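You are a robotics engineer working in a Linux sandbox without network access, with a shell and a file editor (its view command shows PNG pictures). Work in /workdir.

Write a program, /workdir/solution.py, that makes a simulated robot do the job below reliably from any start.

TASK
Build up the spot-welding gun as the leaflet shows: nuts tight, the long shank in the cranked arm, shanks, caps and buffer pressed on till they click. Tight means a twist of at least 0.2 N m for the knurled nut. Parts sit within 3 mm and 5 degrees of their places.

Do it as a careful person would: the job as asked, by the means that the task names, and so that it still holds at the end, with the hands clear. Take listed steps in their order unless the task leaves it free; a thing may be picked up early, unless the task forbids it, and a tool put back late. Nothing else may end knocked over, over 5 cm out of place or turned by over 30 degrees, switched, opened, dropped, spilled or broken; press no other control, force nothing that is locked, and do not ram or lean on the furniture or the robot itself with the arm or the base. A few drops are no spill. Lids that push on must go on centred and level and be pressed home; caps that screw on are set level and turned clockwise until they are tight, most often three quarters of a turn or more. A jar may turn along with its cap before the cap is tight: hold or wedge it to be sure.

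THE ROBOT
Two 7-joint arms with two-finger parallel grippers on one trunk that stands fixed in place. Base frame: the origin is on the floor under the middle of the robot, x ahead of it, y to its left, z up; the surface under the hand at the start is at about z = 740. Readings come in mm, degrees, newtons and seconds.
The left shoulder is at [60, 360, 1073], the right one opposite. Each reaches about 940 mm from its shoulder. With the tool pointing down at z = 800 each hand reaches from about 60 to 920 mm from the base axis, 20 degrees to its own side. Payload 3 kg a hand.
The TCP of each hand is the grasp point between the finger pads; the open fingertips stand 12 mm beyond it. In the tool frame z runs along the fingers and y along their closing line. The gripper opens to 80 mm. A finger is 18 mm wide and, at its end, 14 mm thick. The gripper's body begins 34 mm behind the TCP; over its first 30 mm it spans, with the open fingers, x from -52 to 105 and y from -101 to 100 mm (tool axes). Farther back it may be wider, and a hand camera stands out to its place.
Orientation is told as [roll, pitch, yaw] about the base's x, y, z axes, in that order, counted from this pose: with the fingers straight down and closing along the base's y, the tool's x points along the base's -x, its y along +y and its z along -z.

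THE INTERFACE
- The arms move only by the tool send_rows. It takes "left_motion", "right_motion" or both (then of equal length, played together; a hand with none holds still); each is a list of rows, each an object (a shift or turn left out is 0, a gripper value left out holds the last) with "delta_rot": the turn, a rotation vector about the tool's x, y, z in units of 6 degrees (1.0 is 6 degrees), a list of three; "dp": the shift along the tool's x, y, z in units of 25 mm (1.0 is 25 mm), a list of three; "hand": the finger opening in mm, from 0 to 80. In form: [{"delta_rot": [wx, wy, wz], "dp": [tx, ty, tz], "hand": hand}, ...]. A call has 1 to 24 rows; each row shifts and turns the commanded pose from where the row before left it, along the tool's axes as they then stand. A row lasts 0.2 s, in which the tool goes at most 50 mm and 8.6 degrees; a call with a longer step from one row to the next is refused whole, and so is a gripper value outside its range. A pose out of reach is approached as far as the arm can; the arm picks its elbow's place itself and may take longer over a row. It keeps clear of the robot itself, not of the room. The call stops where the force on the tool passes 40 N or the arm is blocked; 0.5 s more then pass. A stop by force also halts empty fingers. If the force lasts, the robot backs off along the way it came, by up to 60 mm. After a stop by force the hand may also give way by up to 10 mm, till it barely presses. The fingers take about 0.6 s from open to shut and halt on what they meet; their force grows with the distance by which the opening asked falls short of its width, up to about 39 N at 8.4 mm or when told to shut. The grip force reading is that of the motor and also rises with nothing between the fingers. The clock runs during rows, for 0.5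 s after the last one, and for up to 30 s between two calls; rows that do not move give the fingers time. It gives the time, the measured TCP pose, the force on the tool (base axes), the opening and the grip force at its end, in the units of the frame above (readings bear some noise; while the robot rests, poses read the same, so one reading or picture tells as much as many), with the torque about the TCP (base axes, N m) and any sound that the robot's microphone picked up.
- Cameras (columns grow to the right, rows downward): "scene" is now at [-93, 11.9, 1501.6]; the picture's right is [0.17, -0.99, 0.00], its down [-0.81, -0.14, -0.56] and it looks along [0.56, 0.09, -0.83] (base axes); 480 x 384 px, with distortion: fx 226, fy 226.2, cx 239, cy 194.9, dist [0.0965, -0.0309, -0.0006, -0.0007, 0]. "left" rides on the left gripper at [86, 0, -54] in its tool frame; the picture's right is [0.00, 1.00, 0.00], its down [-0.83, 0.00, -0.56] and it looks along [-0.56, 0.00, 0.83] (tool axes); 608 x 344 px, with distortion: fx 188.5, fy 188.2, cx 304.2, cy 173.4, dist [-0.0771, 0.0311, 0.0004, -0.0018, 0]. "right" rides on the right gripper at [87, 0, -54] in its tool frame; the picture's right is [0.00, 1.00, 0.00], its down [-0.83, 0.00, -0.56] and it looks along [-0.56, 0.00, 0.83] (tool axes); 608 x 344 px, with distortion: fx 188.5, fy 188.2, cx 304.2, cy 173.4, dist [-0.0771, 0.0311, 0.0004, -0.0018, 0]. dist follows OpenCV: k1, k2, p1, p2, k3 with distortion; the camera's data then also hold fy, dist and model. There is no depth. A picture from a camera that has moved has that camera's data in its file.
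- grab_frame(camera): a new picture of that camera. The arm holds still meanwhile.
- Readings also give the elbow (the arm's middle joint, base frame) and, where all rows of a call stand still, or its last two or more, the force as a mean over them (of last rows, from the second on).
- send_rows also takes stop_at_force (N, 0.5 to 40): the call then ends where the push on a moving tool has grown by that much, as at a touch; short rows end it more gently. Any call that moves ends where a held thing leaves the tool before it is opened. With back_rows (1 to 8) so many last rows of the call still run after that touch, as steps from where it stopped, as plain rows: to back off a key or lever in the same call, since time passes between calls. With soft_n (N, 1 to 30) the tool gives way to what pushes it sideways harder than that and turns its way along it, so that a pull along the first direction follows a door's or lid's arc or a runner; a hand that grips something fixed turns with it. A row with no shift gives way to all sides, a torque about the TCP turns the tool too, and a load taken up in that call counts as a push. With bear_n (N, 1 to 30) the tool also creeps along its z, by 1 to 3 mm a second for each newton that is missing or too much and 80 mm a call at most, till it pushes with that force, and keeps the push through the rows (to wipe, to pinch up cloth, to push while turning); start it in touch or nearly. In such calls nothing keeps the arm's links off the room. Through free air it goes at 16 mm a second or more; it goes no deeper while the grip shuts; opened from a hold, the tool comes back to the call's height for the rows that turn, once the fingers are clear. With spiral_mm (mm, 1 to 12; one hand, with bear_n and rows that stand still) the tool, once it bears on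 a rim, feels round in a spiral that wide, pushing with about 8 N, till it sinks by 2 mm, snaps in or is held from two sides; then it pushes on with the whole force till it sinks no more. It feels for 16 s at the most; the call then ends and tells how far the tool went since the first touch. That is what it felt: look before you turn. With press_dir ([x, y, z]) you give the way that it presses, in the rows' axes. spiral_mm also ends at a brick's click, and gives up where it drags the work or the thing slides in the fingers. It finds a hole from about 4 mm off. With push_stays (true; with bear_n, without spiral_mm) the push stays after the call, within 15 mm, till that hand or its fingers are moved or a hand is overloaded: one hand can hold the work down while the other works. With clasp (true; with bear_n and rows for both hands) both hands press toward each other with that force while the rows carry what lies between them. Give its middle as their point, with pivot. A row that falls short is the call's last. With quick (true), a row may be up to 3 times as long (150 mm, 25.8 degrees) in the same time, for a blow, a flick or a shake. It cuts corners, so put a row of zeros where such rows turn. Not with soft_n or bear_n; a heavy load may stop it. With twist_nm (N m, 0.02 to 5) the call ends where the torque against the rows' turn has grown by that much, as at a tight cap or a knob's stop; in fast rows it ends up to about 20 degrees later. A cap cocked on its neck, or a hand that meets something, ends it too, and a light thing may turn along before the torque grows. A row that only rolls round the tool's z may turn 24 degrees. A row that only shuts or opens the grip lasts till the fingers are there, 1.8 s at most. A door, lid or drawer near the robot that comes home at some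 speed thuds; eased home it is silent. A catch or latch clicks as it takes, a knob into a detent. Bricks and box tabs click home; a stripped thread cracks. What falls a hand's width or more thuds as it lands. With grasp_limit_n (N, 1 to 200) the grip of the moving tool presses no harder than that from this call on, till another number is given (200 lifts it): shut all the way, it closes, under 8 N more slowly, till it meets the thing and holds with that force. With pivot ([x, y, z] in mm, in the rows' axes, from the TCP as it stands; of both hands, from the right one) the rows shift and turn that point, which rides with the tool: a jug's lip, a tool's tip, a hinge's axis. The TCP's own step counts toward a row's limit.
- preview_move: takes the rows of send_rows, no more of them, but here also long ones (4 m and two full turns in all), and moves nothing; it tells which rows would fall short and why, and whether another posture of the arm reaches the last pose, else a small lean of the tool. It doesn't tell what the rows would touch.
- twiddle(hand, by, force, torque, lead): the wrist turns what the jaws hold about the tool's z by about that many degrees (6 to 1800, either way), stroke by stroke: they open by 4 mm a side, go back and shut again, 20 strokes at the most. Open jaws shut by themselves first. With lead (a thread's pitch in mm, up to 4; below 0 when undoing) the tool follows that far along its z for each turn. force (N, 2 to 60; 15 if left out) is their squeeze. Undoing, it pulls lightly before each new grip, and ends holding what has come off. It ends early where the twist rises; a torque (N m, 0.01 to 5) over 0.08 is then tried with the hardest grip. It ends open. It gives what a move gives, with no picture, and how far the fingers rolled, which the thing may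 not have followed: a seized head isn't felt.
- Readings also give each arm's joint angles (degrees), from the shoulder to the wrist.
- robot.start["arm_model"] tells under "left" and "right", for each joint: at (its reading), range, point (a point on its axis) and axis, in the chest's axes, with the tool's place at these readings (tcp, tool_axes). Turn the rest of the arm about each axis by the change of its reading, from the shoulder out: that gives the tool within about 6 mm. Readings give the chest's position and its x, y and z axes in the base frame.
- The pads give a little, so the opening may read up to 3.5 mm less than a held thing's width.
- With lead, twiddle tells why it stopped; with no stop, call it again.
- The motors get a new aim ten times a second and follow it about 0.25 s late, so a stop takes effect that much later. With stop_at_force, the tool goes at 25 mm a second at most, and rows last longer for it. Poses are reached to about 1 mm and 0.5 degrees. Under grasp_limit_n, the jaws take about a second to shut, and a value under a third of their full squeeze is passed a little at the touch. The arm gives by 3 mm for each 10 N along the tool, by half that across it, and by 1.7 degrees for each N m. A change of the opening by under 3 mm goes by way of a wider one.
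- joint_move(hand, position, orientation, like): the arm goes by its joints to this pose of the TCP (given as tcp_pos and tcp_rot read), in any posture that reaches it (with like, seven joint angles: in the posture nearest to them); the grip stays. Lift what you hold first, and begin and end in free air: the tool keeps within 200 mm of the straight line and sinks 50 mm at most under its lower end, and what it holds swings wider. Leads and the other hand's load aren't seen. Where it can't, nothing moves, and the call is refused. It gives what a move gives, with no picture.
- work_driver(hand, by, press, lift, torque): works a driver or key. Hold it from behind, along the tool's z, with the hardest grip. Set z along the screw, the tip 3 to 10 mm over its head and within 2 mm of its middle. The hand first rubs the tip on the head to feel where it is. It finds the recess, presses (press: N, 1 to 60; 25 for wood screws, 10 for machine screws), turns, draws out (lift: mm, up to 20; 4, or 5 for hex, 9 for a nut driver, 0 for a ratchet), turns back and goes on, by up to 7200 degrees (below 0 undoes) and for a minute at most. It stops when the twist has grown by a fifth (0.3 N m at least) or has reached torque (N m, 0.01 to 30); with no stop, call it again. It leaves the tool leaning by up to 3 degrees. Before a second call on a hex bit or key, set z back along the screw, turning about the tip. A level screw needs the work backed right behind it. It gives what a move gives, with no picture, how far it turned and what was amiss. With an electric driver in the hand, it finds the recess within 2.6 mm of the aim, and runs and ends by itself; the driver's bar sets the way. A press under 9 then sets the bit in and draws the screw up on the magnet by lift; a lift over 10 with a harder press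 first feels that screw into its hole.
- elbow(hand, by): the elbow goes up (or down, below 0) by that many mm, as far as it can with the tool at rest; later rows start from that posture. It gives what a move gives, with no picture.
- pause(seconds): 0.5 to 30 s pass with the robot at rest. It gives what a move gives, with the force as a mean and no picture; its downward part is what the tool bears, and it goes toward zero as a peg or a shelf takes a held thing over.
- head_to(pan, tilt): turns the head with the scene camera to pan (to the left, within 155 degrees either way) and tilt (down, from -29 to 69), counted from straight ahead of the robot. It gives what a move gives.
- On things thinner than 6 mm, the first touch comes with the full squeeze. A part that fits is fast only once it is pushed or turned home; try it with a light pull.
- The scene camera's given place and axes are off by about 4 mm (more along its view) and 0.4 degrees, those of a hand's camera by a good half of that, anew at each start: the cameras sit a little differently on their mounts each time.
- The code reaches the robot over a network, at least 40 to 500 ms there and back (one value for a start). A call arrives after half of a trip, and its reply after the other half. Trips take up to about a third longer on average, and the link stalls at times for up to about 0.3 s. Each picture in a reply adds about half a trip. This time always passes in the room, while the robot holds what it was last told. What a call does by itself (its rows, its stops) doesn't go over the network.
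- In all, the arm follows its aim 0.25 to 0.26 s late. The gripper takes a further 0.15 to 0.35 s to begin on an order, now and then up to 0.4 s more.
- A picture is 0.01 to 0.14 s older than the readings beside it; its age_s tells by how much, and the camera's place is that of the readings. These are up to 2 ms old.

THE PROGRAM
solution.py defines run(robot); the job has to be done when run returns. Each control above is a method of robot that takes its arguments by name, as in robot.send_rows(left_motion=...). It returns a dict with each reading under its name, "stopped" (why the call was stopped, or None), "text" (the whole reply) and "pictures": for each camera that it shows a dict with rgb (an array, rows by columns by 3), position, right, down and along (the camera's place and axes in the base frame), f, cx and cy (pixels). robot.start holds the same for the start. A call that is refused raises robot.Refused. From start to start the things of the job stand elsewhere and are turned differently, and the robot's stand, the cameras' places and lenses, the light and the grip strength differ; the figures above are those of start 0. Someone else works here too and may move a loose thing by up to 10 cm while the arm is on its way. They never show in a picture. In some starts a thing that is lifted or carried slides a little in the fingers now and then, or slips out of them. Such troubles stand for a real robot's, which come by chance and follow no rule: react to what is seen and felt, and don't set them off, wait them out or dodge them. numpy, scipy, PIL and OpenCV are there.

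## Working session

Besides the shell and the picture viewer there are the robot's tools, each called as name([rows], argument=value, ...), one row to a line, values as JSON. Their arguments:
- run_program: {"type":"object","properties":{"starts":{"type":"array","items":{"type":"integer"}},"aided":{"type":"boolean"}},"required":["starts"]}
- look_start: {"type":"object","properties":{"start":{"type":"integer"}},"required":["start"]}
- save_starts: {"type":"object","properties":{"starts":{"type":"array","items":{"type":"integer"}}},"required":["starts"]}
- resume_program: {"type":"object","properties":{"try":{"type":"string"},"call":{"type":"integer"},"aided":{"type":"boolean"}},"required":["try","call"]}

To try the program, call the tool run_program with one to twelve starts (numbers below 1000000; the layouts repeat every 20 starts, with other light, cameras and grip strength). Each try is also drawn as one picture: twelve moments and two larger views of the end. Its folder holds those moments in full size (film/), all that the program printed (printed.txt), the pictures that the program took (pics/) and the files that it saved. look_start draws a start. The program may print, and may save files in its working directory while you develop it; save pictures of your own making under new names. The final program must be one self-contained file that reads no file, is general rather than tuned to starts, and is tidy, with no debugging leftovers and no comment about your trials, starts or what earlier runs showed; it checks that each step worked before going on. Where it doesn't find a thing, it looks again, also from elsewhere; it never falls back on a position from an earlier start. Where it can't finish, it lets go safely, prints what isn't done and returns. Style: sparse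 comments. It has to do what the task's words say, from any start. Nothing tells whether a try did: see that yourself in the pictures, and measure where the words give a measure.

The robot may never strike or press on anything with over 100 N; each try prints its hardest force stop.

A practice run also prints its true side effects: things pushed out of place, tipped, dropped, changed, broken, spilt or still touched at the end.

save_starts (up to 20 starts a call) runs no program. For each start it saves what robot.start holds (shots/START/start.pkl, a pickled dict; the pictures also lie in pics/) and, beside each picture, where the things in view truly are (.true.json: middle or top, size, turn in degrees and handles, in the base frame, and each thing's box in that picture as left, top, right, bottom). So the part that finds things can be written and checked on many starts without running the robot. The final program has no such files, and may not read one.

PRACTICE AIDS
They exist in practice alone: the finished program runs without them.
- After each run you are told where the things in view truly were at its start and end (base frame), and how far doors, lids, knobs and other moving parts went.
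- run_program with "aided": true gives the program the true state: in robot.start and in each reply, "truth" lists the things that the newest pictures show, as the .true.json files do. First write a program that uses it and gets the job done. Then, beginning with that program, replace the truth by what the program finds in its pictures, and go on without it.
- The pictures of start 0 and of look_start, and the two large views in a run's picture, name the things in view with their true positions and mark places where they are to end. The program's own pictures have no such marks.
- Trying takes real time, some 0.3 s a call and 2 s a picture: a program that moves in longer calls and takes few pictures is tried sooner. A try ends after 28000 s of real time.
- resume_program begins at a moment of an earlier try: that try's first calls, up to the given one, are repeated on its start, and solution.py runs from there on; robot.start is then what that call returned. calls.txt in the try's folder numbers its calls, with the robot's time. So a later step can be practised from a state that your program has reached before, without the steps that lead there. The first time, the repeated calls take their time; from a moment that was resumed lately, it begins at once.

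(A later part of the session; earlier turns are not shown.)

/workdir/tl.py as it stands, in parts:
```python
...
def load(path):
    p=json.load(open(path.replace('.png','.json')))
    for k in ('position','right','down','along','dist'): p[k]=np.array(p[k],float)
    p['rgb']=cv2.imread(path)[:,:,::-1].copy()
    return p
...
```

```bash
cd /workdir; python lg.py 015_start24 17,18,19 i | cut -c1-160; python lg.py 015_start39 17,19 i | cut -c1-160
```

```text
STEP 17 long shank t1935.1 pic102
 choose 1.3 fit L0/0 y8 long shank [377.0 -238.7 756.0] t89 0s
  approach p103 q0.72 off [0.7 0.4 -0.0] 0.1 
  take gap 14.7/16.0 q0.72 
  register p105 host [-1.1 1.1 35.0] 0.1  <T[-2.9 0.3 0.4] t0 y-0>
  hold p105 True [0.0 0.0 0.0] [0.0 0.0 0.0] 
    . at [-0.2 0.1 23.8] F [0.0 0.0 0.0] 
    . at [0.3 -0.5 18.5] F [-0.6 -1.2 0.6] 
    . at [-0.0 0.5 17.7] F [0.6 -1.4 -0.4] 
    . at [-0.3 0.2 16.0] F [-0.8 -1.1 0.0] 
    . at [0.8 0.4 14.9] F [-0.4 -0.6 -0.3] 
    . at [-0.0 0.0 13.1] F [1.0 -1.3 0.8] 
    . at [-0.2 0.3 12.2] F [0.4 -1.3 0.0] 
    . at [-0.1 -0.2 6.4] F [0.2 -1.2 -0.1] 
    . at [0.2 -0.1 3.1] F [1.0 -1.2 0.3] 
    . at [0.1 0.0 2.1] F [0.8 -0.8 -0.6] 
    . at [0.3 -0.0 0.7] F [-0.1 -2.2 0.2] ['snap']
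    . at [0.3 -0.2 0.3] F [1.0 1.5 2.7] ['snap']
    . at [0.3 -0.4 -0.6] F [1.6 2.1 4.1] ['snap']
    . at [0.3 -0.4 -1.0] F [0.7 -1.1 2.1] ['snap']
    . at [0.4 -0.4 -1.1] F [0.9 -0.5 0.2] ['snap']
  push calls 15 at [0.4 -0.4 -1.1] drop 0 misses  ['snap'] pitch 0
  seen [106] h-1.8 q0.81 
  fast ['snap']
STEP 18 cap t1988.0 pic106
 choose 1.7 fit L0/0 y7 cap [381.0 -288.9 755.8] t89 0s
  approach p107 q0.48 off [1.5 0.8 0.0] 2.0 
  take gap 15.0/16.0 q0.60 
  register p109 host [-6.9 -99.5 35.0] -0.1  <T[-1.7 -0.3 0.4] t0 y0>
  hold p109 True [0.0 0.0 0.0] [0.0 0.0 0.0] 
    . at [0.6 -0.1 16.1] F [0.0 0.0 0.0] 
    . at [-0.5 0.1 11.0] F [0.3 0.7 -2.0] 
    . at [-0.2 -0.1 9.3] F [1.2 0.1 -0.7] 
    . at [-0.3 0.7 8.2] F [0.3 0.3 -0.7] 
    . at [0.0 -0.1 6.5] F [1.1 0.5 -0.8] 
    . at [0.0 -0.5 5.6] F [0.3 0.4 -0.1] 
    . at [-0.5 0.1 3.9] F [0.0 -1.9 -0.3] 
    . at [-0.3 -0.2 2.8] F [-0.7 0.2 0.5] 
    . at [-0.2 -0.3 2.2] F [0.6 0.2 0.8] 
    . at [-0.4 -0.5 2.1] F [0.7 0.6 5.6] 
    . at [-0.7 -0.5 1.7] F [1.4 -0.5 7.1] 
    . at [-0.3 -0.1 0.5] F [1.6 0.3 8.5] ['snap']
    . at [0.1 -0.2 0.3] F [-1.7 1.2 2.1] ['snap', 'pop']
    . at [-0.1 0.0 0.2] F [1.2 -1.1 3.1] ['snap', 'pop']
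    . at [0.0 0.0 0.3] F [1.1 0.5 -0.3] ['snap', 'pop']
  push calls 15 at [0.0 0.0 0.3] drop 0 misses  ['snap', 'pop'] pitch 0
  press left ['snap', 'pop']
  press left ['snap', 'pop']
  press left ['snap', 'pop']
  seen [110] h-2.2 q0.69 
  fast ['snap', 'pop']
STEP 19 cap t2157.9 pic110
 choose 2.7 fit L0/-5 y7 cap [385.5 -335.7 756.0] t89 0s
  approach p111 q0.58 off [0.6 0.8 0.0] 2.0 
  take gap 14.9/16.0 q0.60 
  register p113 host [-1.0 1.5 35.0] -0.7  <T[-3.3 -0.3 0.4] t0 y1>
  hold p113 True [0.0 0.0 0.0] [0.0 0.0 0.0] 
    . at [0.4 -0.4 16.5] F [0.0 0.0 0.0] 
    . at [0.1 -0.4 10.4] F [-0.4 -0.3 0.2] 
    . at [-0.0 0.0 9.4] F [-0.5 0.0 -0.7] 
    . at [-0.3 -0.0 8.5] F [-0.1 -0.2 0.2] 
    . at [-0.1 0.2 6.6] F [0.1 0.2 -0.3] 
    . at [-0.2 0.4 5.9] F [0.9 -0.7 -0.7] 
    . at [0.2 -0.1 4.0] F [-1.3 -0.1 -1.0] 
    . at [-0.0 -0.1 3.3] F [-0.9 -0.4 0.1] 
    . at [-0.1 -0.1 1.4] F [-0.2 -0.4 -1.2] 
    . at [0.0 -0.1 0.8] F [-2.3 -1.2 0.7] 
    . at [-0.2 0.1 0.3] F [-1.2 -0.6 2.7] 
    . at [-0.4 0.3 -0.7] F [-0.5 -0.8 4.8] 
    . at [-0.7 -0.1 -2.1] F [-0.4 0.3 4.0] 
    . at [-0.3 -0.3 -3.5] F [-1.5 0.5 4.4] 
    . at [-0.3 -0.8 -7.6] F [-0.4 -1.5 10.3] ['snap', 'pop']
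 !push failed calls 15 at [-0.3 -0.8 -7.6] drop 0 misses  ['snap', 'pop'] pitch 0
  register p114 host [-0.8 1.7 35.0] -3.0  <T[-3.8 0.2 0.4] t0 y1>
  hold p114 True [0.0 0.0 0.0] [0.0 0.0 0.0] 
    . at [0.1 0.1 15.6] F [0.0 0.0 0.0] 
    . at [-0.1 0.3 10.7] F [0.7 0.8 0.3] 
    . at [-0.2 0.2 9.5] F [0.0 -0.6 0.3] 
    . at [-0.1 -0.2 7.9] F [0.2 0.1 0.2] 
    . at [0.4 0.0 7.1] F [-0.6 -0.1 -0.4] 
    . at [0.2 0.2 6.2] F [0.7 -0.2 -0.5] 
    . at [0.5 -0.1 4.7] F [-0.8 -1.2 -0.5] 
    . at [0.1 -0.1 2.9] F [0.8 -0.5 -0.1] 
    . at [-0.2 0.2 2.2] F [0.9 -2.4 0.7] 
    . at [-0.2 -0.2 1.1] F [1.3 -0.5 4.1] 
    . at [-0.3 -0.4 -0.1] F [1.6 0.5 2.8] 
    . at [-0.1 -0.3 -0.6] F [-0.2 -2.4 3.4] 
    . at [-0.3 -0.5 -1.3] F [-1.2 -1.6 5.4] 
    . at [-0.6 -0.4 -2.5] F [0.8 -0.1 7.1] 
    . at [-0.3 -0.6 -3.0] F [1.2 -1.1 9.7] 
    . at [-1.0 -0.5 -5.6] F [3.1 0.2 16.9] 
    . at [-0.6 -0.5 -5.5] F [0.3 1.6 11.8] 
    . at [-0.5 -0.4 -5.3] F [-0.4 -0.9 5.8] 
    . at [-0.4 -0.5 -5.0] F [-1.0 1.5 5.0] 
    . at [-0.3 -0.4 -4.9] F [-0.7 -1.4 3.6] 
    . at [-0.2 -0.5 -4.8] F [-0.2 1.4 1.6] 
    . at [0.1 -0.3 -4.5] F [-0.6 0.7 0.7] 
  push calls 22 at [0.1 -0.3 -4.5] drop 0 misses  [] pitch 0
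  press left []
  seen [115] h2.7 q0.57 
 !seen [115, 116, 117] h-0.4 q0.51 
  fast []
END calls 1251 pics 117 sim 2308.5 real 3717 cpu 128 MB 265

STEP 17 long shank t2144.4 pic119
 choose 2.0 fit L9/0 y-7 long shank [550.7 -178.4 756.3] t89 0s
  approach p120 q0.82 off [1.4 -0.2 -0.0] -0.4 
  take gap 14.7/16.0 q0.79 
  register p122 host [-0.4 0.8 35.0] -1.5  <T[-1.5 0.7 -0.2] t0 y1>
  hold p122 True [0.0 0.0 0.0] [0.0 0.0 0.0] 
    . at [-0.5 0.4 24.7] F [0.0 0.0 0.0] 
    . at [-0.7 0.1 18.6] F [-1.2 0.2 1.1] 
    . at [0.3 -0.8 17.7] F [-1.3 0.4 1.1] 
    . at [0.2 -0.4 15.6] F [-1.7 0.2 0.6] 
    . at [-0.0 -0.0 14.6] F [-0.9 -0.1 0.6] 
    . at [0.1 0.2 13.8] F [-0.7 1.1 0.9] 
    . at [-0.3 0.1 11.9] F [3.1 2.5 1.4] 
    . at [-0.2 0.3 6.1] F [-0.1 1.6 0.2] 
    . at [0.1 0.5 2.1] F [-0.9 2.0 3.0] 
    . at [0.0 0.3 1.6] F [-0.1 0.5 3.4] 
    . at [0.2 0.4 0.3] F [0.6 0.1 2.4] ['snap']
    . at [0.2 0.1 -0.3] F [1.7 -0.8 4.4] ['snap']
    . at [0.2 0.1 -0.5] F [1.4 0.4 2.9] ['snap']
    . at [0.4 0.1 -0.5] F [-0.0 -2.3 0.4] ['snap']
    . at [0.4 0.2 0.0] F [-4.2 0.8 -2.0] ['snap']
    . at [0.4 0.2 0.0] F [-0.4 0.2 0.1] ['snap']
  push calls 16 at [0.4 0.2 0.0] drop 0 misses  ['snap'] pitch 10
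  seen [123] h-0.6 q0.84 
  fast ['snap']
STEP 19 cap t2412.5 pic129
 choose 3.5 fit L-10/0 y-7 cap [533.5 -273.9 756.1] t89 0s
  approach p130 q0.70 off [0.2 -0.1 0.0] -0.8 
  take gap 14.7/16.0 q0.59 
  register p132 host [0.0 1.2 35.0] -1.7  <T[-1.2 0.2 -0.2] t0 y1>
  hold p132 True [0.0 0.0 0.0] [0.0 0.0 0.0] 
    . at [0.5 0.1 17.1] F [0.0 0.0 0.0] 
    . at [-0.8 0.3 10.5] F [0.4 -0.5 0.4] 
    . at [-1.0 -0.3 8.8] F [0.3 -1.2 0.7] 
    . at [0.1 -0.0 7.7] F [-0.3 -1.4 1.1] 
    . at [-0.0 0.2 7.0] F [0.1 -0.9 0.6] 
    . at [-0.1 0.4 6.2] F [0.3 -0.7 -0.1] 
    . at [0.5 0.6 5.0] F [-0.9 0.1 1.5] 
    . at [0.2 0.5 3.6] F [-1.0 0.8 -0.8] 
    . at [0.2 0.3 2.8] F [-2.3 2.0 0.8] 
    . at [-0.0 0.3 1.0] F [-2.0 2.1 1.1] 
    . at [-0.1 0.1 0.3] F [0.1 1.7 2.8] 
    . at [-0.2 0.0 -0.4] F [1.3 1.8 5.3] 
    . at [-0.1 0.1 -1.4] F [0.1 -0.7 5.0] 
    . at [0.0 0.2 -1.9] F [-1.4 0.7 4.4] 
    . at [-0.3 0.4 -2.4] F [0.2 0.3 5.7] 
    . at [-0.2 0.3 -3.3] F [-0.2 0.8 6.8] 
    . at [-0.1 0.3 -3.8] F [-0.9 0.7 7.0] 
    . at [-0.1 0.5 -5.3] F [-0.0 0.2 8.6] ['snap', 'pop']
    . at [0.0 0.4 -5.6] F [-0.5 1.0 9.3] ['snap', 'pop']
    . at [0.3 0.4 -5.9] F [-0.6 -0.3 10.7] ['snap', 'pop']
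    . at [-0.1 0.4 -6.4] F [0.9 0.5 12.1] ['snap', 'pop']
 !push failed calls 21 at [-0.1 0.4 -6.4] drop 0 misses  ['snap', 'pop'] pitch 10
  register p133 host [-0.2 1.4 35.0] -3.7  <T[-2.2 1.1 -0.2] t0 y1>
  hold p133 True [0.0 0.0 0.0] [0.0 0.0 0.0] 
    . at [-0.2 -0.3 15.5] F [0.0 0.0 0.0] 
    . at [0.0 1.2 10.1] F [-1.3 0.3 1.1] 
    . at [0.1 0.8 8.9] F [-0.7 1.6 1.1] 
    . at [-0.4 0.8 7.7] F [0.4 2.2 1.2] 
    . at [0.0 0.7 6.6] F [-0.4 1.7 1.5] 
    . at [-0.2 0.7 5.4] F [0.9 2.1 1.2] 
    . at [-0.4 1.1 4.5] F [-0.0 0.2 1.0] 
    . at [-0.2 0.8 3.2] F [1.8 2.3 0.3] 
    . at [-0.3 0.7 2.4] F [1.0 2.6 2.8] 
    . at [-0.4 0.7 1.3] F [1.9 1.4 4.1] 
    . at [-0.1 0.8 0.4] F [0.1 -0.4 4.0] 
    . at [-0.1 0.6 -0.1] F [0.1 -0.6 8.2] 
    . at [-0.2 0.7 -0.5] F [2.6 -1.5 8.5] 
    . at [-0.1 0.9 -1.1] F [0.1 -0.9 12.0] 
    . at [-0.1 0.9 -1.0] F [0.3 -1.1 6.4] 
    . at [-0.1 1.0 -0.7] F [-0.0 0.2 4.2] 
    . at [0.1 0.7 -0.5] F [-1.7 -0.1 4.3] 
    . at [0.2 0.9 -0.2] F [0.3 0.3 2.8] 
    . at [0.2 1.0 0.0] F [-1.0 -1.0 1.0] 
  push calls 19 at [0.2 1.0 0.0] drop 0 misses  [] pitch 10
  press left ['snap']
  seen [134] h-0.7 q0.30 
 !seen [134, 135, 136] h-0.5 q0.44 
  fast ['snap']
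END calls 1278 pics 136 sim 2585.3 real 3968 cpu 174 MB 266
```

View /workdir/runs/015_start24/film.png

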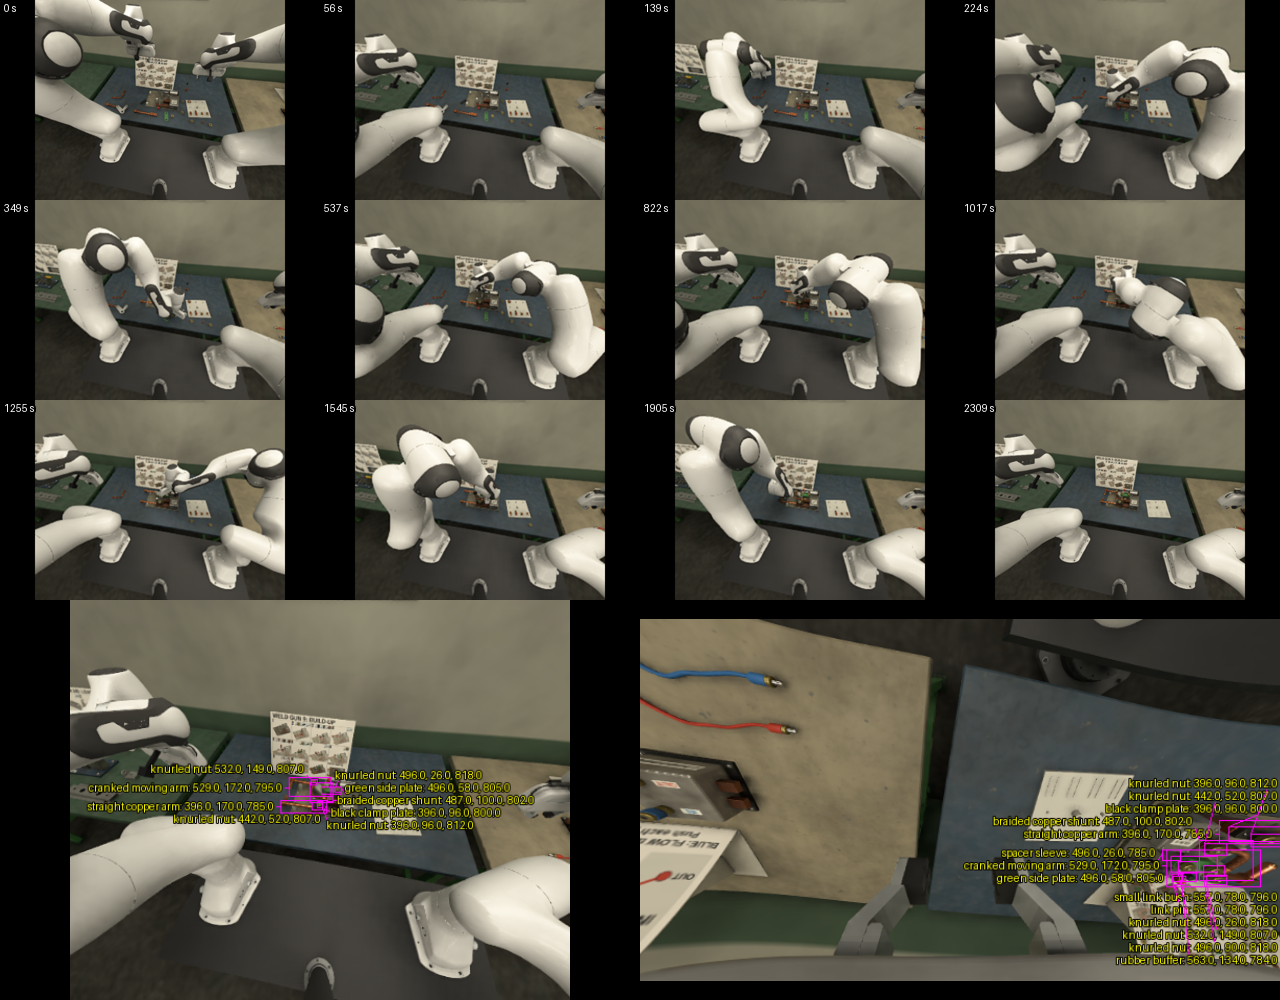

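```bash
cd /workdir; for d in runs/015* runs/012* runs/011*; do echo == $d; grep -E "^STEP (3|1[6-9])|heard|^  press|^ !press|push (calls|failed)" $d/log.txt | awk '/^STEP/{s=$2; printf "\n%s %s: ", $2,$3; next} s==3||s>=16{ if (match($0,/heard[^}]*/)) printf "<%s> ", substr($0,RSTART+7,RLENGTH-7); else if ($0 ~ /press/) printf "PRESS "; else printf "push "}' | sed -E 's/(push ){3,}/push… /g' | cut -c1-330 | grep -v '^$'; done 2>&1 | head -90
```

```text
== runs/015_start21
3 buffer: < 'snap'> push… 
== runs/015_start22
3 buffer: < 'snap'> push… 
== runs/015_start23
3 buffer: < 'snap'> push… < 'thud'> push push 
== runs/015_start24
3 buffer: < 'snap'> push… 
16 short: < 'snap'> push 
17 long: < 'snap'> push 
18 cap: < 'snap'> < 'pop'> push PRESS PRESS PRESS 
19 cap: < 'snap pop'> push push PRESS 
== runs/015_start25
3 buffer: < 'snap'> push… 
16 short: < 'snap'> push 
17 long: < 'snap'> push 
18 cap: < 'pop'> < 'snap'> push < 'snap pop'> PRESS PRESS PRESS 
19 cap: < 'snap pop'> push push PRESS PRESS 
== runs/015_start27
3 buffer: < 'snap'> push… < 'thud'> 
== runs/015_start29
3 buffer: < 'snap'> push 
== runs/015_start30
3 buffer: < 'snap'> push… 
16 short: < 'snap'> push 
17 long: < 'snap'> push 
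18 cap: < 'snap'> < 'pop'> push PRESS < 'snap'> PRESS 
19 cap: < 'snap'> push < 'pop'> < 'snap'> push < 'pop'> PRESS < 'snap'> PRESS 
== runs/015_start33
3 buffer: < 'snap'> push… 
16 short: < 'snap'> push 
17 long: < 'snap'> push 
18 cap: < 'snap pop'> push PRESS PRESS PRESS 
19 cap: < 'snap pop'> push push PRESS 
== runs/015_start38
3 buffer: < 'snap'> push push 
== runs/015_start39
3 buffer: < 'snap'> push… 
16 short: < 'snap'> push 
17 long: < 'snap'> push 
18 cap: < 'snap pop'> push PRESS PRESS PRESS 
19 cap: < 'snap pop'> push push < 'snap'> PRESS 
== runs/012_start12
3 buffer: < 'snap'> push… 
== runs/012_start13
3 buffer: < 'snap'> push… < 'pop'> 
== runs/012_start14
3 buffer: < 'snap'> push… 
== runs/012_start15
3 buffer: < 'snap'> push < 'pop'> < 'snap'> push push 
== runs/012_start16
3 buffer: < 'snap'> push < 'thud'> 
== runs/012_start17
3 buffer: < 'snap'> push… 
16 short: < 'snap'> push 
17 long: < 'snap'> push 
18 cap: < 'snap'> push < 'pop'> < 'pop'> < 'snap'> < 'snap pop'> push 
19 cap: < 'pop'> 
== runs/012_start18
3 buffer: < 'snap'> push… < 'thud'> < 'thud'> 
== runs/012_start19
3 buffer: < 'snap'> push… 
== runs/011_start0
3 buffer: < 'snap'> push… < 'thud'> 
== runs/011_start1
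== runs/011_start4
3 buffer: < 'snap'> push… < 'thud'> push… 
== runs/011_start6
3 buffer: < 'snap'> push… 
```

```bash
cd /workdir; python - <<'E'
import pickle,glob,numpy as np
seen=set()
for r in ('24','39','30','25'):
  for f in sorted(glob.glob(f'runs/015_start{r}/p[0-9]*.pkl')):
    d=pickle.load(open(f,'rb'))
    for t in d['truth']:
        if t['name'] not in seen: seen.add(t['name']); print(t)
E
python lg.py 015_start25 18 i | cut -c1-120 | head -60;  python lg.py 015_start30 18,19 i | cut -c1-120
```

```text
{'name': 'straight copper arm', 'centre': [299.0, 212.0, 750.0], 'size': [214.0, 24.0, 20.0], 'yaw': -92.0, 'tilt': 0, 'foot_top_z': [740.0, 760.0]}
{'name': 'black clamp plate', 'centre': [420.0, 267.0, 745.0], 'size': [66.0, 24.0, 10.0], 'yaw': 142.0, 'tilt': 0, 'foot_top_z': [740.0, 750.0]}
{'name': 'thrust washer', 'centre': [491.0, -181.0, 757.0], 'size': [34.0, 32.0, 5.0], 'yaw': -82.0, 'tilt': 0, 'foot_top_z': [755.0, 760.0]}
{'name': 'cranked moving arm', 'centre': [313.0, 497.0, 760.0], 'size': [208.0, 94.0, 40.0], 'yaw': -96.0, 'tilt': 0, 'foot_top_z': [740.0, 780.0]}
{'name': 'large pivot bush', 'centre': [654.0, -156.0, 752.0], 'size': [30.0, 29.0, 24.0], 'yaw': 127.0, 'tilt': 0, 'foot_top_z': [740.0, 764.0]}
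{'name': 'spacer sleeve', 'centre': [676.0, -77.0, 755.0], 'size': [20.0, 20.0, 30.0], 'yaw': 48.0, 'tilt': 0, 'foot_top_z': [740.0, 770.0]}
{'name': 'green side plate', 'centre': [298.0, 19.0, 745.0], 'size': [96.0, 32.0, 10.0], 'yaw': 9.0, 'tilt': 0, 'foot_top_z': [740.0, 750.0]}
{'name': 'link pin', 'centre': [359.0, 101.0, 759.0], 'size': [18.0, 18.0, 38.0], 'yaw': -176.0, 'tilt': 0, 'foot_top_z': [740.0, 778.0]}
{'name': 'braided copper shunt', 'centre': [472.0, 542.0, 747.0], 'size': [121.0, 109.0, 19.0], 'yaw': 1.0, 'tilt': 0, 'foot_top_z': [737.0, 757.0]}
{'name': 'knurled nut', 'centre': [361.0, -118.0, 747.0], 'size': [26.0, 25.0, 15.0], 'yaw': 87.0, 'tilt': 0, 'foot_top_z': [740.0, 755.0]}
{'name': 'rubber buffer', 'centre': [753.0, -166.0, 749.0], 'size': [18.0, 18.0, 19.0], 'yaw': 8.0, 'tilt': 0, 'foot_top_z': [740.0, 759.0]}
{'name': 'short electrode shank', 'centre': [362.0, -193.0, 756.0], 'size': [16.0, 16.0, 37.0], 'yaw': 98.0, 'tilt': 90, 'foot_top_z': [747.0, 765.0]}
{'name': 'small link bush', 'centre': [299.0, -293.0, 747.0], 'size': [20.0, 19.0, 14.0], 'yaw': -46.0, 'tilt': 0, 'foot_top_z': [740.0, 754.0]}
{'name': 'domed electrode cap', 'centre': [380.0, -288.0, 756.0], 'size': [16.0, 16.0, 22.0], 'yaw': 98.0, 'tilt': 90, 'foot_top_z': [747.0, 765.0]}
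{'name': 'long electrode shank', 'centre': [555.0, -51.0, 756.0], 'size': [16.0, 16.0, 50.0], 'yaw': 90.0, 'tilt': 90, 'foot_top_z': [747.0, 765.0]}
{'name': 'leaflet', 'centre': [919.0, 291.0, 873.0], 'size': [420.0, 193.0, 265.0], 'yaw': -101.0, 'tilt': 0, 'foot_top_z': [740.0, 1005.0]}
STEP 18 cap t1999.3 pic134
 choose 1.6 fit L0/0 y-2 cap [463.4 -178.0 756.1] t89 1s
  approach p135 q0.56 off [1.1 0.2 0.0] 1.9 
  take gap 14.9/16.0 q0.50 
  register p137 host [-6.6 -99.7 35.0] 0.3  <T[-0.8 0.3 -0.3] t0 y-0>
 !hold p137 True [0.1 0.1 -2.3] [-0.0 0.4 0.0] 
    . at [-0.5 0.1 16.0] F [0.0 0.0 0.0] 
    . at [-0.1 0.3 10.8] F [0.1 -1.5 -0.5] 
    . at [-0.1 0.2 9.9] F [1.0 -1.0 -0.5] 
    . at [0.0 -0.4 8.4] F [-0.1 -0.8 0.4] 
    . at [0.0 0.5 7.1] F [0.9 -1.0 -0.4] 
    . at [-0.9 0.2 6.1] F [0.2 -0.2 -0.2] 
    . at [-0.4 0.2 3.9] F [-1.6 -2.1 -0.2] 
    . at [0.0 -0.1 2.9] F [0.4 0.1 0.2] ['pop']
    . at [-0.1 -0.4 2.4] F [0.7 0.5 3.1] ['pop']
    . at [-1.1 -0.1 1.5] F [2.2 -1.2 3.9] ['pop', 'snap']
    . at [-0.4 -0.2 1.6] F [-0.4 0.6 4.0] ['pop', 'snap']
    . at [-0.5 -0.2 1.8] F [-0.0 0.1 0.4] ['pop', 'snap']
  push calls 12 at [-0.5 -0.2 1.8] drop 0 misses  ['pop', 'snap'] pitch 0
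  press left ['pop', 'snap', 'snap', 'pop']
  press left ['pop', 'snap', 'snap', 'pop']
  press left ['pop', 'snap', 'snap', 'pop']
  seen [138] h-0.9 q0.33 
 !seen [138, 139, 140] h-1.0 q0.40 
  fast ['pop', 'snap', 'snap', 'pop']
STEP 18 cap t1898.0 pic132
 choose 1.4 fit L0/0 y0 cap [552.3 -101.9 756.3] t89 0s
  approach p133 q0.59 off [1.2 -0.0 0.0] 1.2 
  take gap 15.1/16.0 q0.68 
  register p135 host [-6.7 -99.7 35.0] -0.1  <T[-1.0 0.2 0.1] t0 y0>
  hold p135 True [0.0 0.0 0.0] [0.0 0.0 0.0] 
    . at [-0.4 -0.1 16.4] F [0.0 0.0 0.0] 
    . at [-0.8 -0.7 10.2] F [-0.7 0.3 0.2] 
    . at [0.1 -0.2 9.1] F [-0.1 0.4 0.3] 
    . at [0.2 -0.4 8.1] F [0.4 -0.3 0.0] 
    . at [0.4 -0.0 5.8] F [-0.1 0.3 -0.1] 
    . at [0.2 -0.2 4.8] F [-1.8 1.3 1.4] 
    . at [0.2 -0.0 3.3] F [-3.2 2.0 0.6] 
    . at [-0.0 -0.2 2.0] F [0.2 -0.2 -0.8] 
    . at [-0.4 -0.2 1.6] F [-0.9 0.1 0.7] 
    . at [-0.6 0.2 1.9] F [0.1 1.2 4.0] 
    . at [-0.7 0.2 1.7] F [1.6 0.0 5.6] 
    . at [-0.7 0.2 1.6] F [0.1 0.9 7.3] 
    . at [-0.4 0.3 0.3] F [2.8 0.2 8.8] ['snap']
    . at [-0.4 0.3 0.2] F [-1.1 -1.2 6.3] ['snap']
    . at [0.1 0.2 0.1] F [-1.0 1.1 2.4] ['snap', 'pop']
    . at [0.1 0.2 0.1] F [-1.1 0.7 2.6] ['snap', 'pop']
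    . at [0.1 0.2 0.1] F [-2.4 1.2 2.7] ['snap', 'pop']
    . at [0.1 0.5 0.1] F [-1.1 -1.5 1.1] ['snap', 'pop']
    . at [-0.4 0.5 0.1] F [1.7 -0.3 0.5] ['snap', 'pop']
  push calls 19 at [-0.4 0.5 0.1] drop 0 misses  ['snap', 'pop'] pitch 0
  press left ['snap', 'pop']
  press left ['snap', 'pop', 'snap']
  seen [136] h-1.4 q0.64 
  fast ['snap', 'pop', 'snap']
STEP 19 cap t2028.0 pic136
 choose 1.5 fit L0/0 y0 cap [550.2 -149.0 756.1] t89 0s
  approach p137 q0.69 off [0.8 0.3 0.0] 1.1 
  take gap 15.0/16.0 q0.72 
  register p139 host [-0.3 0.4 35.0] -0.8  <T[-1.9 1.0 0.1] t0 y1>
  hold p139 True [0.0 0.0 0.0] [0.0 0.0 0.0] 
    . at [0.0 -0.5 15.8] F [0.0 0.0 0.0] 
    . at [-1.3 0.1 10.4] F [-0.5 0.8 -0.4] 
    . at [-0.3 -0.6 9.2] F [-0.9 -0.8 0.2] 
    . at [0.8 -0.3 8.3] F [-0.2 -0.9 -0.0] 
    . at [0.6 0.5 6.9] F [-0.3 -0.9 -0.4] 
    . at [0.7 0.5 6.9] F [-0.1 1.1 -0.4] 
    . at [-0.3 0.3 4.7] F [1.0 0.1 0.0] 
    . at [-0.2 -0.2 3.5] F [0.5 0.6 -1.6] 
    . at [0.3 0.1 2.5] F [-0.1 0.1 -0.5] 
    . at [0.2 -0.1 1.8] F [-0.8 1.2 0.3] 
    . at [0.3 -0.1 0.8] F [0.2 1.4 4.6] 
    . at [-0.0 -0.0 -0.5] F [2.3 0.5 4.6] 
    . at [-0.1 -0.1 -1.3] F [0.8 0.4 4.7] 
    . at [0.1 -0.1 -2.1] F [2.8 1.2 6.1] 
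    . at [-0.1 -0.3 -3.1] F [0.9 0.8 6.5] 
    . at [-0.0 0.1 -3.7] F [1.6 -0.9 6.8] 
    . at [-0.1 0.3 -4.2] F [0.4 -0.7 5.0] 
    . at [-0.2 0.3 -7.7] F [3.1 1.3 14.9] ['snap']
 !push failed calls 18 at [-0.2 0.3 -7.7] drop 0 misses  ['snap'] pitch 1
  register p140 host [-0.3 0.6 35.0] -1.2  <T[-1.7 0.2 0.1] t0 y0>
  hold p140 True [0.0 0.0 0.0] [0.0 0.0 0.0] 
    . at [-0.4 0.1 17.2] F [0.0 0.0 0.0] 
    . at [0.2 0.3 11.0] F [1.0 -0.4 0.9] 
    . at [0.8 0.5 9.8] F [2.3 -0.6 1.3] 
    . at [0.7 0.2 8.4] F [2.3 0.1 0.1] 
    . at [0.6 0.0 7.1] F [2.6 0.7 0.4] 
    . at [0.9 -0.2 5.8] F [0.6 1.4 -0.5] 
    . at [1.0 -0.0 4.7] F [-0.2 -0.3 -0.9] 
    . at [0.7 0.4 3.8] F [1.0 -1.3 -0.3] 
    . at [0.5 0.6 2.2] F [0.7 -0.6 -0.1] 
    . at [1.1 0.4 1.1] F [-0.9 0.4 -0.2] 
    . at [1.0 0.0 -0.3] F [-2.4 0.3 -0.1] 
    . at [1.0 0.3 -1.2] F [-1.7 -0.4 2.4] 
    . at [1.0 0.1 -3.0] F [-0.1 0.2 1.4] 
    . at [0.1 0.1 -5.6] F [4.1 0.1 8.9] ['snap']
    . at [0.2 0.2 -5.6] F [-0.9 2.2 2.7] ['snap']
    . at [0.2 0.2 -5.5] F [-1.5 1.4 3.6] ['snap']
    . at [0.2 0.2 -5.5] F [0.3 1.1 2.1] ['snap']
    . at [0.2 0.2 -5.5] F [0.4 0.5 2.1] ['snap']
    . at [0.2 0.3 -5.2] F [-0.7 -0.8 -0.0] ['snap']
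  push calls 19 at [0.2 0.3 -5.2] drop 0 misses  ['snap'] pitch 0
  press left ['snap', 'pop']
  press left ['snap', 'pop', 'snap']
  seen [141] h-0.1 q0.12 
 !seen [141, 142, 143] h0.4 q0.13 
 !search cap [635.2 414.1 775.0]
 !review 3 last p146 forgot [] found [] missing ['cap']
 !review 8 last p151 forgot [] found [] missing ['cap']
 !review 26 last p169 forgot [] found [] missing ['cap']
 !unwind left [-140.0 -61.6 112.2 90.4 59.5 70.6 39.7]
 !review 44 last p187 forgot [] found [] missing ['cap']
 !not fast ['snap', 'pop', 'snap']
 !search cap [611.1 -77.6 739.9]
 !review 3 last p190 forgot [] found [] missing ['cap']
 !review 8 last p195 forgot [] found [] missing ['cap']
 !unwind left [-112.1 -35.3 120.3 124.2 44.3 45.7 28.3]
 !review 26 last p213 forgot [] found [] missing ['cap']
 !review 44 last p231 forgot [] found [] missing ['cap']
END calls 1501 pics 231 sim 2658.0 real 4233 cpu 282 MB 331
```

```bash
cd /workdir; grep -A4 -m4 'unwind' runs/015_start24/log.txt | cut -c1-260; grep -h 'joint_move' runs/015*/log.txt | cut -c1-330 | head -8;  grep -c 'joint_move' runs/015*/log.txt; grep -c 'unwind' runs/015*/log.txt; grep -i -m3 'joint_move' runs/015_start24/calls.txt | cut -c1-400
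```

```text
 !unwind right [136.1 19.4 -73.8 145.7 35.1 33.5 24.2]
    [541] r 10  t996.0 [299.5 19.7 1120.5] r[0.2 -0.1 8.6] F[1.1 0.0 0.0] M[-0.01 0.0 0.02] gap 31.8 gf 34.1 q[154 58 -118 128 48 90 10] 
    [542] r 12  t999.7 [495.9 58.2 861.3] r[0.0 -0.2 90.0] F[-0.5 -0.3 -0.2] M[0.03 0.0 0.0] gap 31.8 gf 34.6 q[100 49 -62 112 55 55 -80] 
    [543] pic 74 right
  hold p74 True [-0.1 -0.0 -0.2] [0.2 -0.2 0.2]  <T[-0.6 0.1 0.1] t0 y0>
--
 !unwind right [97.1 59.2 -136.5 159.6 37.8 74.6 -78.7]
    [646] r 4  t1204.2 [309.0 -538.7 1120.7] r[-0.2 0.0 10.3] F[-0.3 0.1 -0.7] M[-0.02 -0.04 -0.01] gap 38.7 gf 0.1 q[95 61 -143 150 32 86 -78] 
    [647] r joint_move {'position': [340 -540 1120] 'orientation': [0 0 10] 'like': [33 -35 0 145 0 70 43]} t1209.5 [340.2 -540.5 1120.1] r[0.1 0.0 10.0] F[0.4 0.0 0.4] M[0.03 0.02 0.01] gap 38.7 gf 0.1 q[38 -71 -48 144 -45 96 2] 
    [648] r 16  t1213.6 [361.1 -118.9 800.1] r[-0.3 0.0 15.0] F[-0.1 0.3 0.5] M[-0.02 0.01 0.02] gap 38.7 gf 0.0 q[146 -28 -120 152 -64 28 69] 
    [649] pic 80 right
--
 !unwind right [128.2 -33.9 -100.8 153.3 -63.1 38.2 67.4]
    [655] r 11  t1226.1 [361.4 -119.4 1120.4] r[-0.3 0.0 15.0] F[0.3 -0.7 0.2] M[0.01 -0.03 -0.01] gap 24.6 gf 34.1 q[102 -51 -49 139 -36 82 56] 
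    [656] r joint_move {'position': [340 -540 1120] 'orientation': [0 0 10] 'like': [33 -35 0 145 0 70 43]} t1229.1 [339.5 -539.9 1120.1] r[0.0 -0.2 10.2] F[-1.0 0.1 -0.2] M[-0.03 -0.01 0.0] gap 24.6 gf 34.3 q[38 -72 -48 145 -45 96 2] 
    [657] r 20  t1234.0 [488.9 15.1 862.7] r[-0.3 0.0 44.9] F[-0.5 0.0 1.1] M[0.0 -0.02 0.04] gap 24.6 gf 33.9 q[158 -49 -113 119 -58 55 33] 
    [658] pic 82 right
--
 !unwind right [158.3 -51.5 -111.0 115.8 -58.8 58.4 32.8]
    [678] r 10  t1265.0 [496.4 27.0 1119.1] r[0.2 0.1 44.9] F[0.7 0.3 -0.7] M[0.02 -0.01 -0.02] gap 32.0 gf 0.1 q[148 -40 -87 103 -40 82 23] 
    [679] r joint_move {'position': [340 -540 1120] 'orientation': [0 0 10] 'like': [33 -35 0 145 0 70 43]} t1269.1 [339.7 -540.5 1119.9] r[-0.1 -0.2 10.1] F[0.2 -0.6 -0.5] M[0.02 0.01 0.05] gap 32.0 gf 0.1 q[38 -72 -48 145 -45 96 2] 
    [680] r 24  t1274.9 [532.3 -91.4 914.1] r[0.1 -0.3 -168.1] F[-0.2 -0.3 0.2] M[0.01 0.03 0.0] gap 34.0 gf 0.0 q[134 -73 -90 122 -76 81 -118] 
    [681] r 6  t1277.1 [497.8 26.2 855.3] r[-0.1 -0.3 -133.5] F[-0.5 0.5 -0.1] M[-0.02 0.02 0.03] gap 34.0 gf 0.1 q[153 -78 -98 114 -81 78 -142] 
    [117] l joint_move {'position': [340 540 1120] 'orientation': [0 0 -10] 'like': [-33 -35 0 145 0 70 -43]} t254.9 [339.3 540.1 1120.1] r[0.3 -0.1 -10.1] F[-0.2 0.0 -0.1] M[0.0 0.0 0.01] gap 1.8 gf 0.1 q[-33 -42 0 149 0 72 -43] 
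    [477] l joint_move {'position': [340 540 1120] 'orientation': [0 0 -10] 'like': [-33 -35 0 145 0 70 -43]} t833.4 [340.0 540.0 1119.7] r[-0.2 0.0 -9.9] F[-0.9 0.3 -0.3] M[0.0 0.01 0.03] gap 79.5 gf 0.1 q[-33 -41 0 149 0 72 -43] 
    [500] l joint_move {'position': [340 540 1120] 'orientation': [0 0 -10] 'like': [-33 -35 0 145 0 70 -43]} t895.3 [339.8 540.2 1119.9] r[-0.2 0.2 -10.1] F[-0.5 0.1 0.5] M[0.0 -0.01 0.03] gap 80.1 gf 0.0 q[-33 -41 0 149 0 72 -43] 
    [498] l joint_move {'position': [340 540 1120] 'orientation': [0 0 -10] 'like': [-33 -35 0 145 0 70 -43]} t858.2 [340.3 539.8 1119.9] r[-0.1 0.2 -10.2] F[0.1 -0.5 -0.6] M[-0.01 0.02 0.02] gap 79.4 gf 0.1 q[-33 -41 0 149 0 72 -43] 
    [647] r joint_move {'position': [340 -540 1120] 'orientation': [0 0 10] 'like': [33 -35 0 145 0 70 43]} t1209.5 [340.2 -540.5 1120.1] r[0.1 0.0 10.0] F[0.4 0.0 0.4] M[0.03 0.02 0.01] gap 38.7 gf 0.1 q[38 -71 -48 144 -45 96 2] 
    [656] r joint_move {'position': [340 -540 1120] 'orientation': [0 0 10] 'like': [33 -35 0 145 0 70 43]} t1229.1 [339.5 -539.9 1120.1] r[0.0 -0.2 10.2] F[-1.0 0.1 -0.2] M[-0.03 -0.01 0.0] gap 24.6 gf 34.3 q[38 -72 -48 145 -45 96 2] 
    [679] r joint_move {'position': [340 -540 1120] 'orientation': [0 0 10] 'like': [33 -35 0 145 0 70 43]} t1269.1 [339.7 -540.5 1119.9] r[-0.1 -0.2 10.1] F[0.2 -0.6 -0.5] M[0.02 0.01 0.05] gap 32.0 gf 0.1 q[38 -72 -48 145 -45 96 2] 
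    [765] r joint_move {'position': [340 -540 1120] 'orientation': [0 0 10] 'like': [33 -35 0 145 0 70 43]} t1467.2 [339.7 -540.1 1120.0] r[0.0 -0.3 10.0] F[-0.2 0.2 -0.5] M[-0.04 -0.01 0.0] gap 34.3 gf 0.1 q[38 -72 -48 145 -45 96 2] 
runs/015_start21/log.txt:0
runs/015_start22/log.txt:3
runs/015_start23/log.txt:1
runs/015_start24/log.txt:4
runs/015_start25/log.txt:27
runs/015_start27/log.txt:0
runs/015_start29/log.txt:0
runs/015_start30/log.txt:2
runs/015_start33/log.txt:0
runs/015_start38/log.txt:2
runs/015_start39/log.txt:0
runs/015_start21/log.txt:0
runs/015_start22/log.txt:3
runs/015_start23/log.txt:2
runs/015_start24/log.txt:5
runs/015_start25/log.txt:29
runs/015_start27/log.txt:0
runs/015_start29/log.txt:0
runs/015_start30/log.txt:2
runs/015_start33/log.txt:0
runs/015_start38/log.txt:2
runs/015_start39/log.txt:0
647 1209.5 s joint_move
656 1229.1 s joint_move
679 1269.1 s joint_move
```

```bash
cd /workdir; python lg.py 015_start38 | cut -c1-170 | head -50; python lg.py 015_start23 6,7 | cut -c1-170 | head -70
```

```text
== 015_start38
SURVEY gun [596.3 140.7 739.9] missing [] cpu 50
STEP 3 buffer t478.2 pic33
 choose 10.8 relay R-31/0 y-181 buffer [668.7 -200.5 749.1] t89 <T[0.3 -0.5 -0.1] t87> 9s
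 !set_down
 !search buffer [399.2 1.1 772.1]
 !review 3 last p38 forgot [] found ['buffer [382.0 52.4 749.1] t89 <T[-0.0 -0.4 -0.1] t87>'] missing []
 choose 23.2 relay R19/0 y-260 buffer [382.0 52.4 749.1] t89 <T[-0.0 -0.4 -0.1] t87> 14s
 !set_down
 !search buffer [399.5 1.2 773.1]
 !review 3 last p43 forgot [] found ['buffer [399.6 0.4 748.9] t89 <T[-0.6 -0.4 0.1] t87>'] missing []
 !search buffer [399.6 0.3 748.9]
 !review 3 last p47 forgot [] found ['buffer [399.9 0.2 749.1] t89 <T[-0.9 -0.2 -0.1] t87>'] missing []
 !take failed
 !search buffer [399.7 0.2 749.1]
 !review 3 last p51 forgot [] found ['buffer [399.8 0.1 749.0] t89 <T[-0.8 -0.1 -0.0] t87>'] missing []
 !take failed
 !search buffer [399.7 0.1 749.0]
 !review 3 last p55 forgot [] found ['buffer [399.8 0.1 749.0] t89 <T[-0.8 -0.1 0.0] t87>'] missing []
 !take failed
 !search buffer [399.8 0.2 749.0]
 !review 3 last p59 forgot [] found ['buffer [399.8 0.2 749.0] t89 <T[-0.8 -0.2 -0.0] t87>'] missing []
 !take failed
 !search buffer [399.7 0.2 749.0]
 !review 3 last p63 forgot [] found ['buffer [400.0 0.2 749.1] t89 <T[-1.0 -0.2 -0.1] t87>'] missing []
 !take failed
 choose 22.0 relay R0/0 y27 buffer [400.0 0.2 749.1] t89 <T[-1.0 -0.2 -0.1] t87> 15s
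 !set_down
 !search buffer [400.1 50.5 748.1]
 !review 3 last p68 forgot [] found ['buffer [399.1 50.0 748.9] t89 <T[-0.1 -1.0 0.1] t90>'] missing []
STEP 5 sleeve t992.8 pic76
 !unwind left [-162.7 63.1 132.2 158.9 -42.7 78.0 -8.5]
 !search sleeve [630.7 269.0 763.6]
 !review 0 last p0 forgot [] found [] missing ['sleeve']
 !review 5 last p82 forgot [] found ['sleeve [632.2 269.6 763.7] t0 <T[-264.2 -260.6 -8.7] t0>'] missing []
 !take failed
 !travel failed left [595.5 77.5 875.7] [631.6 269.0 774.4] stopped in row 3 (left hand): the force on the tool passed its limit at 40 N (the readings are from after the 
 !bring failed gap 15.9
 !set_down
 !travel failed left [399.1 0.5 787.8] [630.4 269.1 777.6] stopped in row 3 (left hand): the force on the tool passed its limit at 47 N (the readings are from after the s
 !search sleeve [631.4 269.1 766.8]
 !review 3 last p87 forgot [] found ['sleeve [632.1 267.1 763.9] t0 <T[-264.1 -258.1 -8.9] t0>'] missing []
 !travel failed left [595.6 77.1 875.0] [630.7 269.0 776.3] stopped in row 3 (left hand): the force on the tool passed its limit at 50 N (the readings are from after the 
 !bring failed gap 15.8
 !set_down
 !travel failed left [399.3 0.4 787.0] [630.6 269.0 777.2] stopped in row 3 (left hand): the force on the tool passed its limit at 41 N (the readings are from after the s
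 !search sleeve [631.3 269.0 767.2]
 !review 3 last p92 forgot [] found [] missing ['sleeve']
 !review 8 last p97 forgot [] found ['sleeve [632.3 269.3 763.8] t0 <T[-264.3 -260.3 -8.8] t0>'] missing []
 !travel failed left [596.1 76.9 875.9] [632.2 269.0 775.0] stopped in row 3 (left hand): the force on the tool passed its limit at 42 N (the readings are from after the 
STEP 6 cranked arm t512.3 pic45
 choose 7.6 fit L9/0 y31 cranked arm [351.3 530.0 760.5] t0 <T[0.7 -0.0 -0.5] t0 y0> 1s
  approach p46 q0.69 off [0.1 -0.1 0.1] 0.1  <T[0.5 0.1 -0.6] t0 y0>
  take gap 32.5/31.4 q0.64  <T[0.4 0.4 -0.9] t0 y0>
 !travel failed left [568.6 181.6 864.3] [327.6 496.5 808.6] None
 !bring failed gap 0.2
 !search cranked arm [327.6 496.5 775.0]
 !review 3 last p50 forgot [] found ['cranked arm [347.2 530.2 760.8] t0 <T[0.8 -0.2 -0.8] t0 y-0>'] missing []
 choose 7.7 fit L9/0 y36 cranked arm [347.2 530.2 760.8] t0 <T[0.8 -0.2 -0.8] t0 y-0> 1s
  approach p51 q0.70 off [0.1 0.1 0.0] 0.0  <T[0.7 -0.2 -0.8] t0 y-0>
  take gap 32.6/31.4 q0.62  <T[0.4 0.2 -0.9] t0 y-0>
 !travel failed left [568.6 181.9 864.9] [540.7 282.5 854.2] stopped in row 12 (left hand): the held thing left the tool
 !bring failed gap 0.0
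 !search cranked arm [540.7 282.5 775.0]
 !review 3 last p55 forgot [] found [] missing ['cranked arm']
 !review 8 last p60 forgot [] found ['cranked arm [418.6 439.6 760.5] t0 <T[1.4 0.4 -0.5] t0 y-0>'] missing []
 choose 3.8 fit L0/0 y62 cranked arm [418.6 439.6 760.5] t0 <T[1.4 0.4 -0.5] t0 y-0> 0s
  approach p61 q0.68 off [0.4 -0.2 0.0] 0.1  <T[1.0 0.7 -0.6] t0 y-0>
  take gap 32.0/31.4 q0.59  <T[1.0 1.1 -1.0] t0 y-0>
 !hold p63 True [-0.4 -1.1 23.9] [-2.0 36.4 1.7]  <T[-7.3 -9.1 -8.8] t42 y5>
 !bring failed gap 32.2
 !set_down
 !search cranked arm [426.4 625.6 767.0]
 !review 3 last p66 forgot [] found ['cranked arm [425.2 631.3 760.3] t0 <T[-0.2 0.7 -0.3] t0 y0>'] missing []
 choose 3.8 fit L0/0 y-239 cranked arm [425.2 631.3 760.3] t0 <T[-0.2 0.7 -0.3] t0 y0> 0s
  approach p67 q0.65 off [0.4 -0.1 0.4] 0.1  <T[-0.5 0.8 -0.7] t0 y0>
  take gap 32.2/31.4 q0.53  <T[0.0 0.6 -0.7] t0 y0>
 !hold p69 True [-1.7 -0.3 27.5] [1.3 -39.3 -1.0]  <T[-1.4 -5.7 0.3] t34 y-3>
 !bring failed gap 31.9
 !set_down
 !search cranked arm [426.6 625.0 767.2]
 !review 3 last p72 forgot [] found ['cranked arm [431.1 628.2 759.9] t0 <T[-0.1 0.8 0.1] t0 y0>'] missing []
 choose 3.3 fit L0/0 y29 cranked arm [431.1 628.2 759.9] t0 <T[-0.1 0.8 0.1] t0 y0> 0s
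  approach p73 q0.63 off [-0.5 -0.6 0.3] 0.1  <T[0.3 1.4 -0.2] t0 y0>
  take gap 32.5/31.4 q0.53  <T[0.5 1.7 -0.4] t0 y0>
 !hold p75 True [-2.4 -0.3 28.0] [1.4 -40.6 -0.6]  <T[-1.9 -5.7 0.3] t35 y-3>
 !bring failed gap 32.2
 !set_down
 !search cranked arm [425.6 625.3 766.6]
 !review 3 last p78 forgot [] found ['cranked arm [430.4 628.7 760.2] t0 <T[0.6 0.3 -0.2] t0 y-0>'] missing []
 choose 3.3 fit L0/0 y29 cranked arm [430.4 628.7 760.2] t0 <T[0.6 0.3 -0.2] t0 y-0> 0s
  approach p79 q0.66 off [0.0 -0.4 0.2] 0.2  <T[0.6 0.7 -0.4] t0 y-1>
  take gap 32.3/31.4 q0.54  <T[0.7 1.2 -0.6] t0 y-1>
 !hold p81 True [2.4 1.4 13.0] [1.7 -15.5 1.1]  <T[-6.6 -9.9 -15.5] t34 y5>
 !bring failed gap 32.2
 !set_down
 !search cranked arm [425.0 625.3 762.6]
 !review 3 last p84 forgot [] found ['cranked arm [431.7 626.8 759.8] t0 <T[0.3 0.2 0.2] t0 y0>'] missing []
 choose 3.3 fit L0/0 y30 cranked arm [431.7 626.8 759.8] t0 <T[0.3 0.2 0.2] t0 y0> 0s
  approach p85 q0.70 off [-0.4 -0.3 0.3] 0.2  <T[0.6 0.5 -0.1] t0 y0>
  take gap 32.6/31.4 q0.54  <T[0.3 1.6 -0.3] t0 y-0>
 !hold p87 True [0.3 -0.2 4.0] [-0.3 -5.1 -0.4]  <T[1.0 -1.1 -0.4] t5 y-1>
 !bring failed gap 32.6
 !set_down
 !search cranked arm [425.2 624.7 762.8]
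 !review 3 last p90 forgot [] found ['cranked arm [427.9 625.7 760.1] t0 <T[0.1 0.3 -0.1] t0 y-0>'] missing []
 choose 3.3 fit L0/0 y31 cranked arm [427.9 625.7 760.1] t0 <T[0.1 0.3 -0.1] t0 y-0> 0s
  approach p91 q0.66 off [0.1 -0.6 0.3] 0.2  <T[0.0 0.9 -0.4] t0 y-0>
  take gap 32.6/31.4 q0.55  <T[1.3 1.0 -0.5] t0 y-0>
 !hold p93 True [-1.4 0.1 27.5] [2.0 -40.7 -0.3]  <T[-3.2 -9.3 -2.4] t32 y-5>
 !bring failed gap 31.3
 !set_down
 !search cranked arm [426.7 625.9 773.6]
 !unwind left [38.4 22.4 -73.0 143.2 38.6 36.1 45.1]
 !review 3 last p96 forgot [] found ['cranked arm [431.9 629.5 760.2] t0 <T[0.1 0.5 -0.2] t0 y-0>'] missing []
 choose 3.3 fit L0/0 y29 cranked arm [431.9 629.5 760.2] t0 <T[0.1 0.5 -0.2] t0 y-0> 0s
  approach p97 q0.67 off [-0.4 -0.7 0.2] 0.1  <T[0.5 1.2 -0.4] t0 y-0>
  take gap 32.6/31.4 q0.52  <T[0.6 1.3 -0.7] t0 y-1>
  hold p99 True [-0.1 -0.0 0.9] [-0.2 -1.3 -0.1]  <T[1.2 -0.5 0.1] t1 y-1>
  push calls 25 at [0.5 -0.2 1.0] drop 0 misses  [] pitch 1
```

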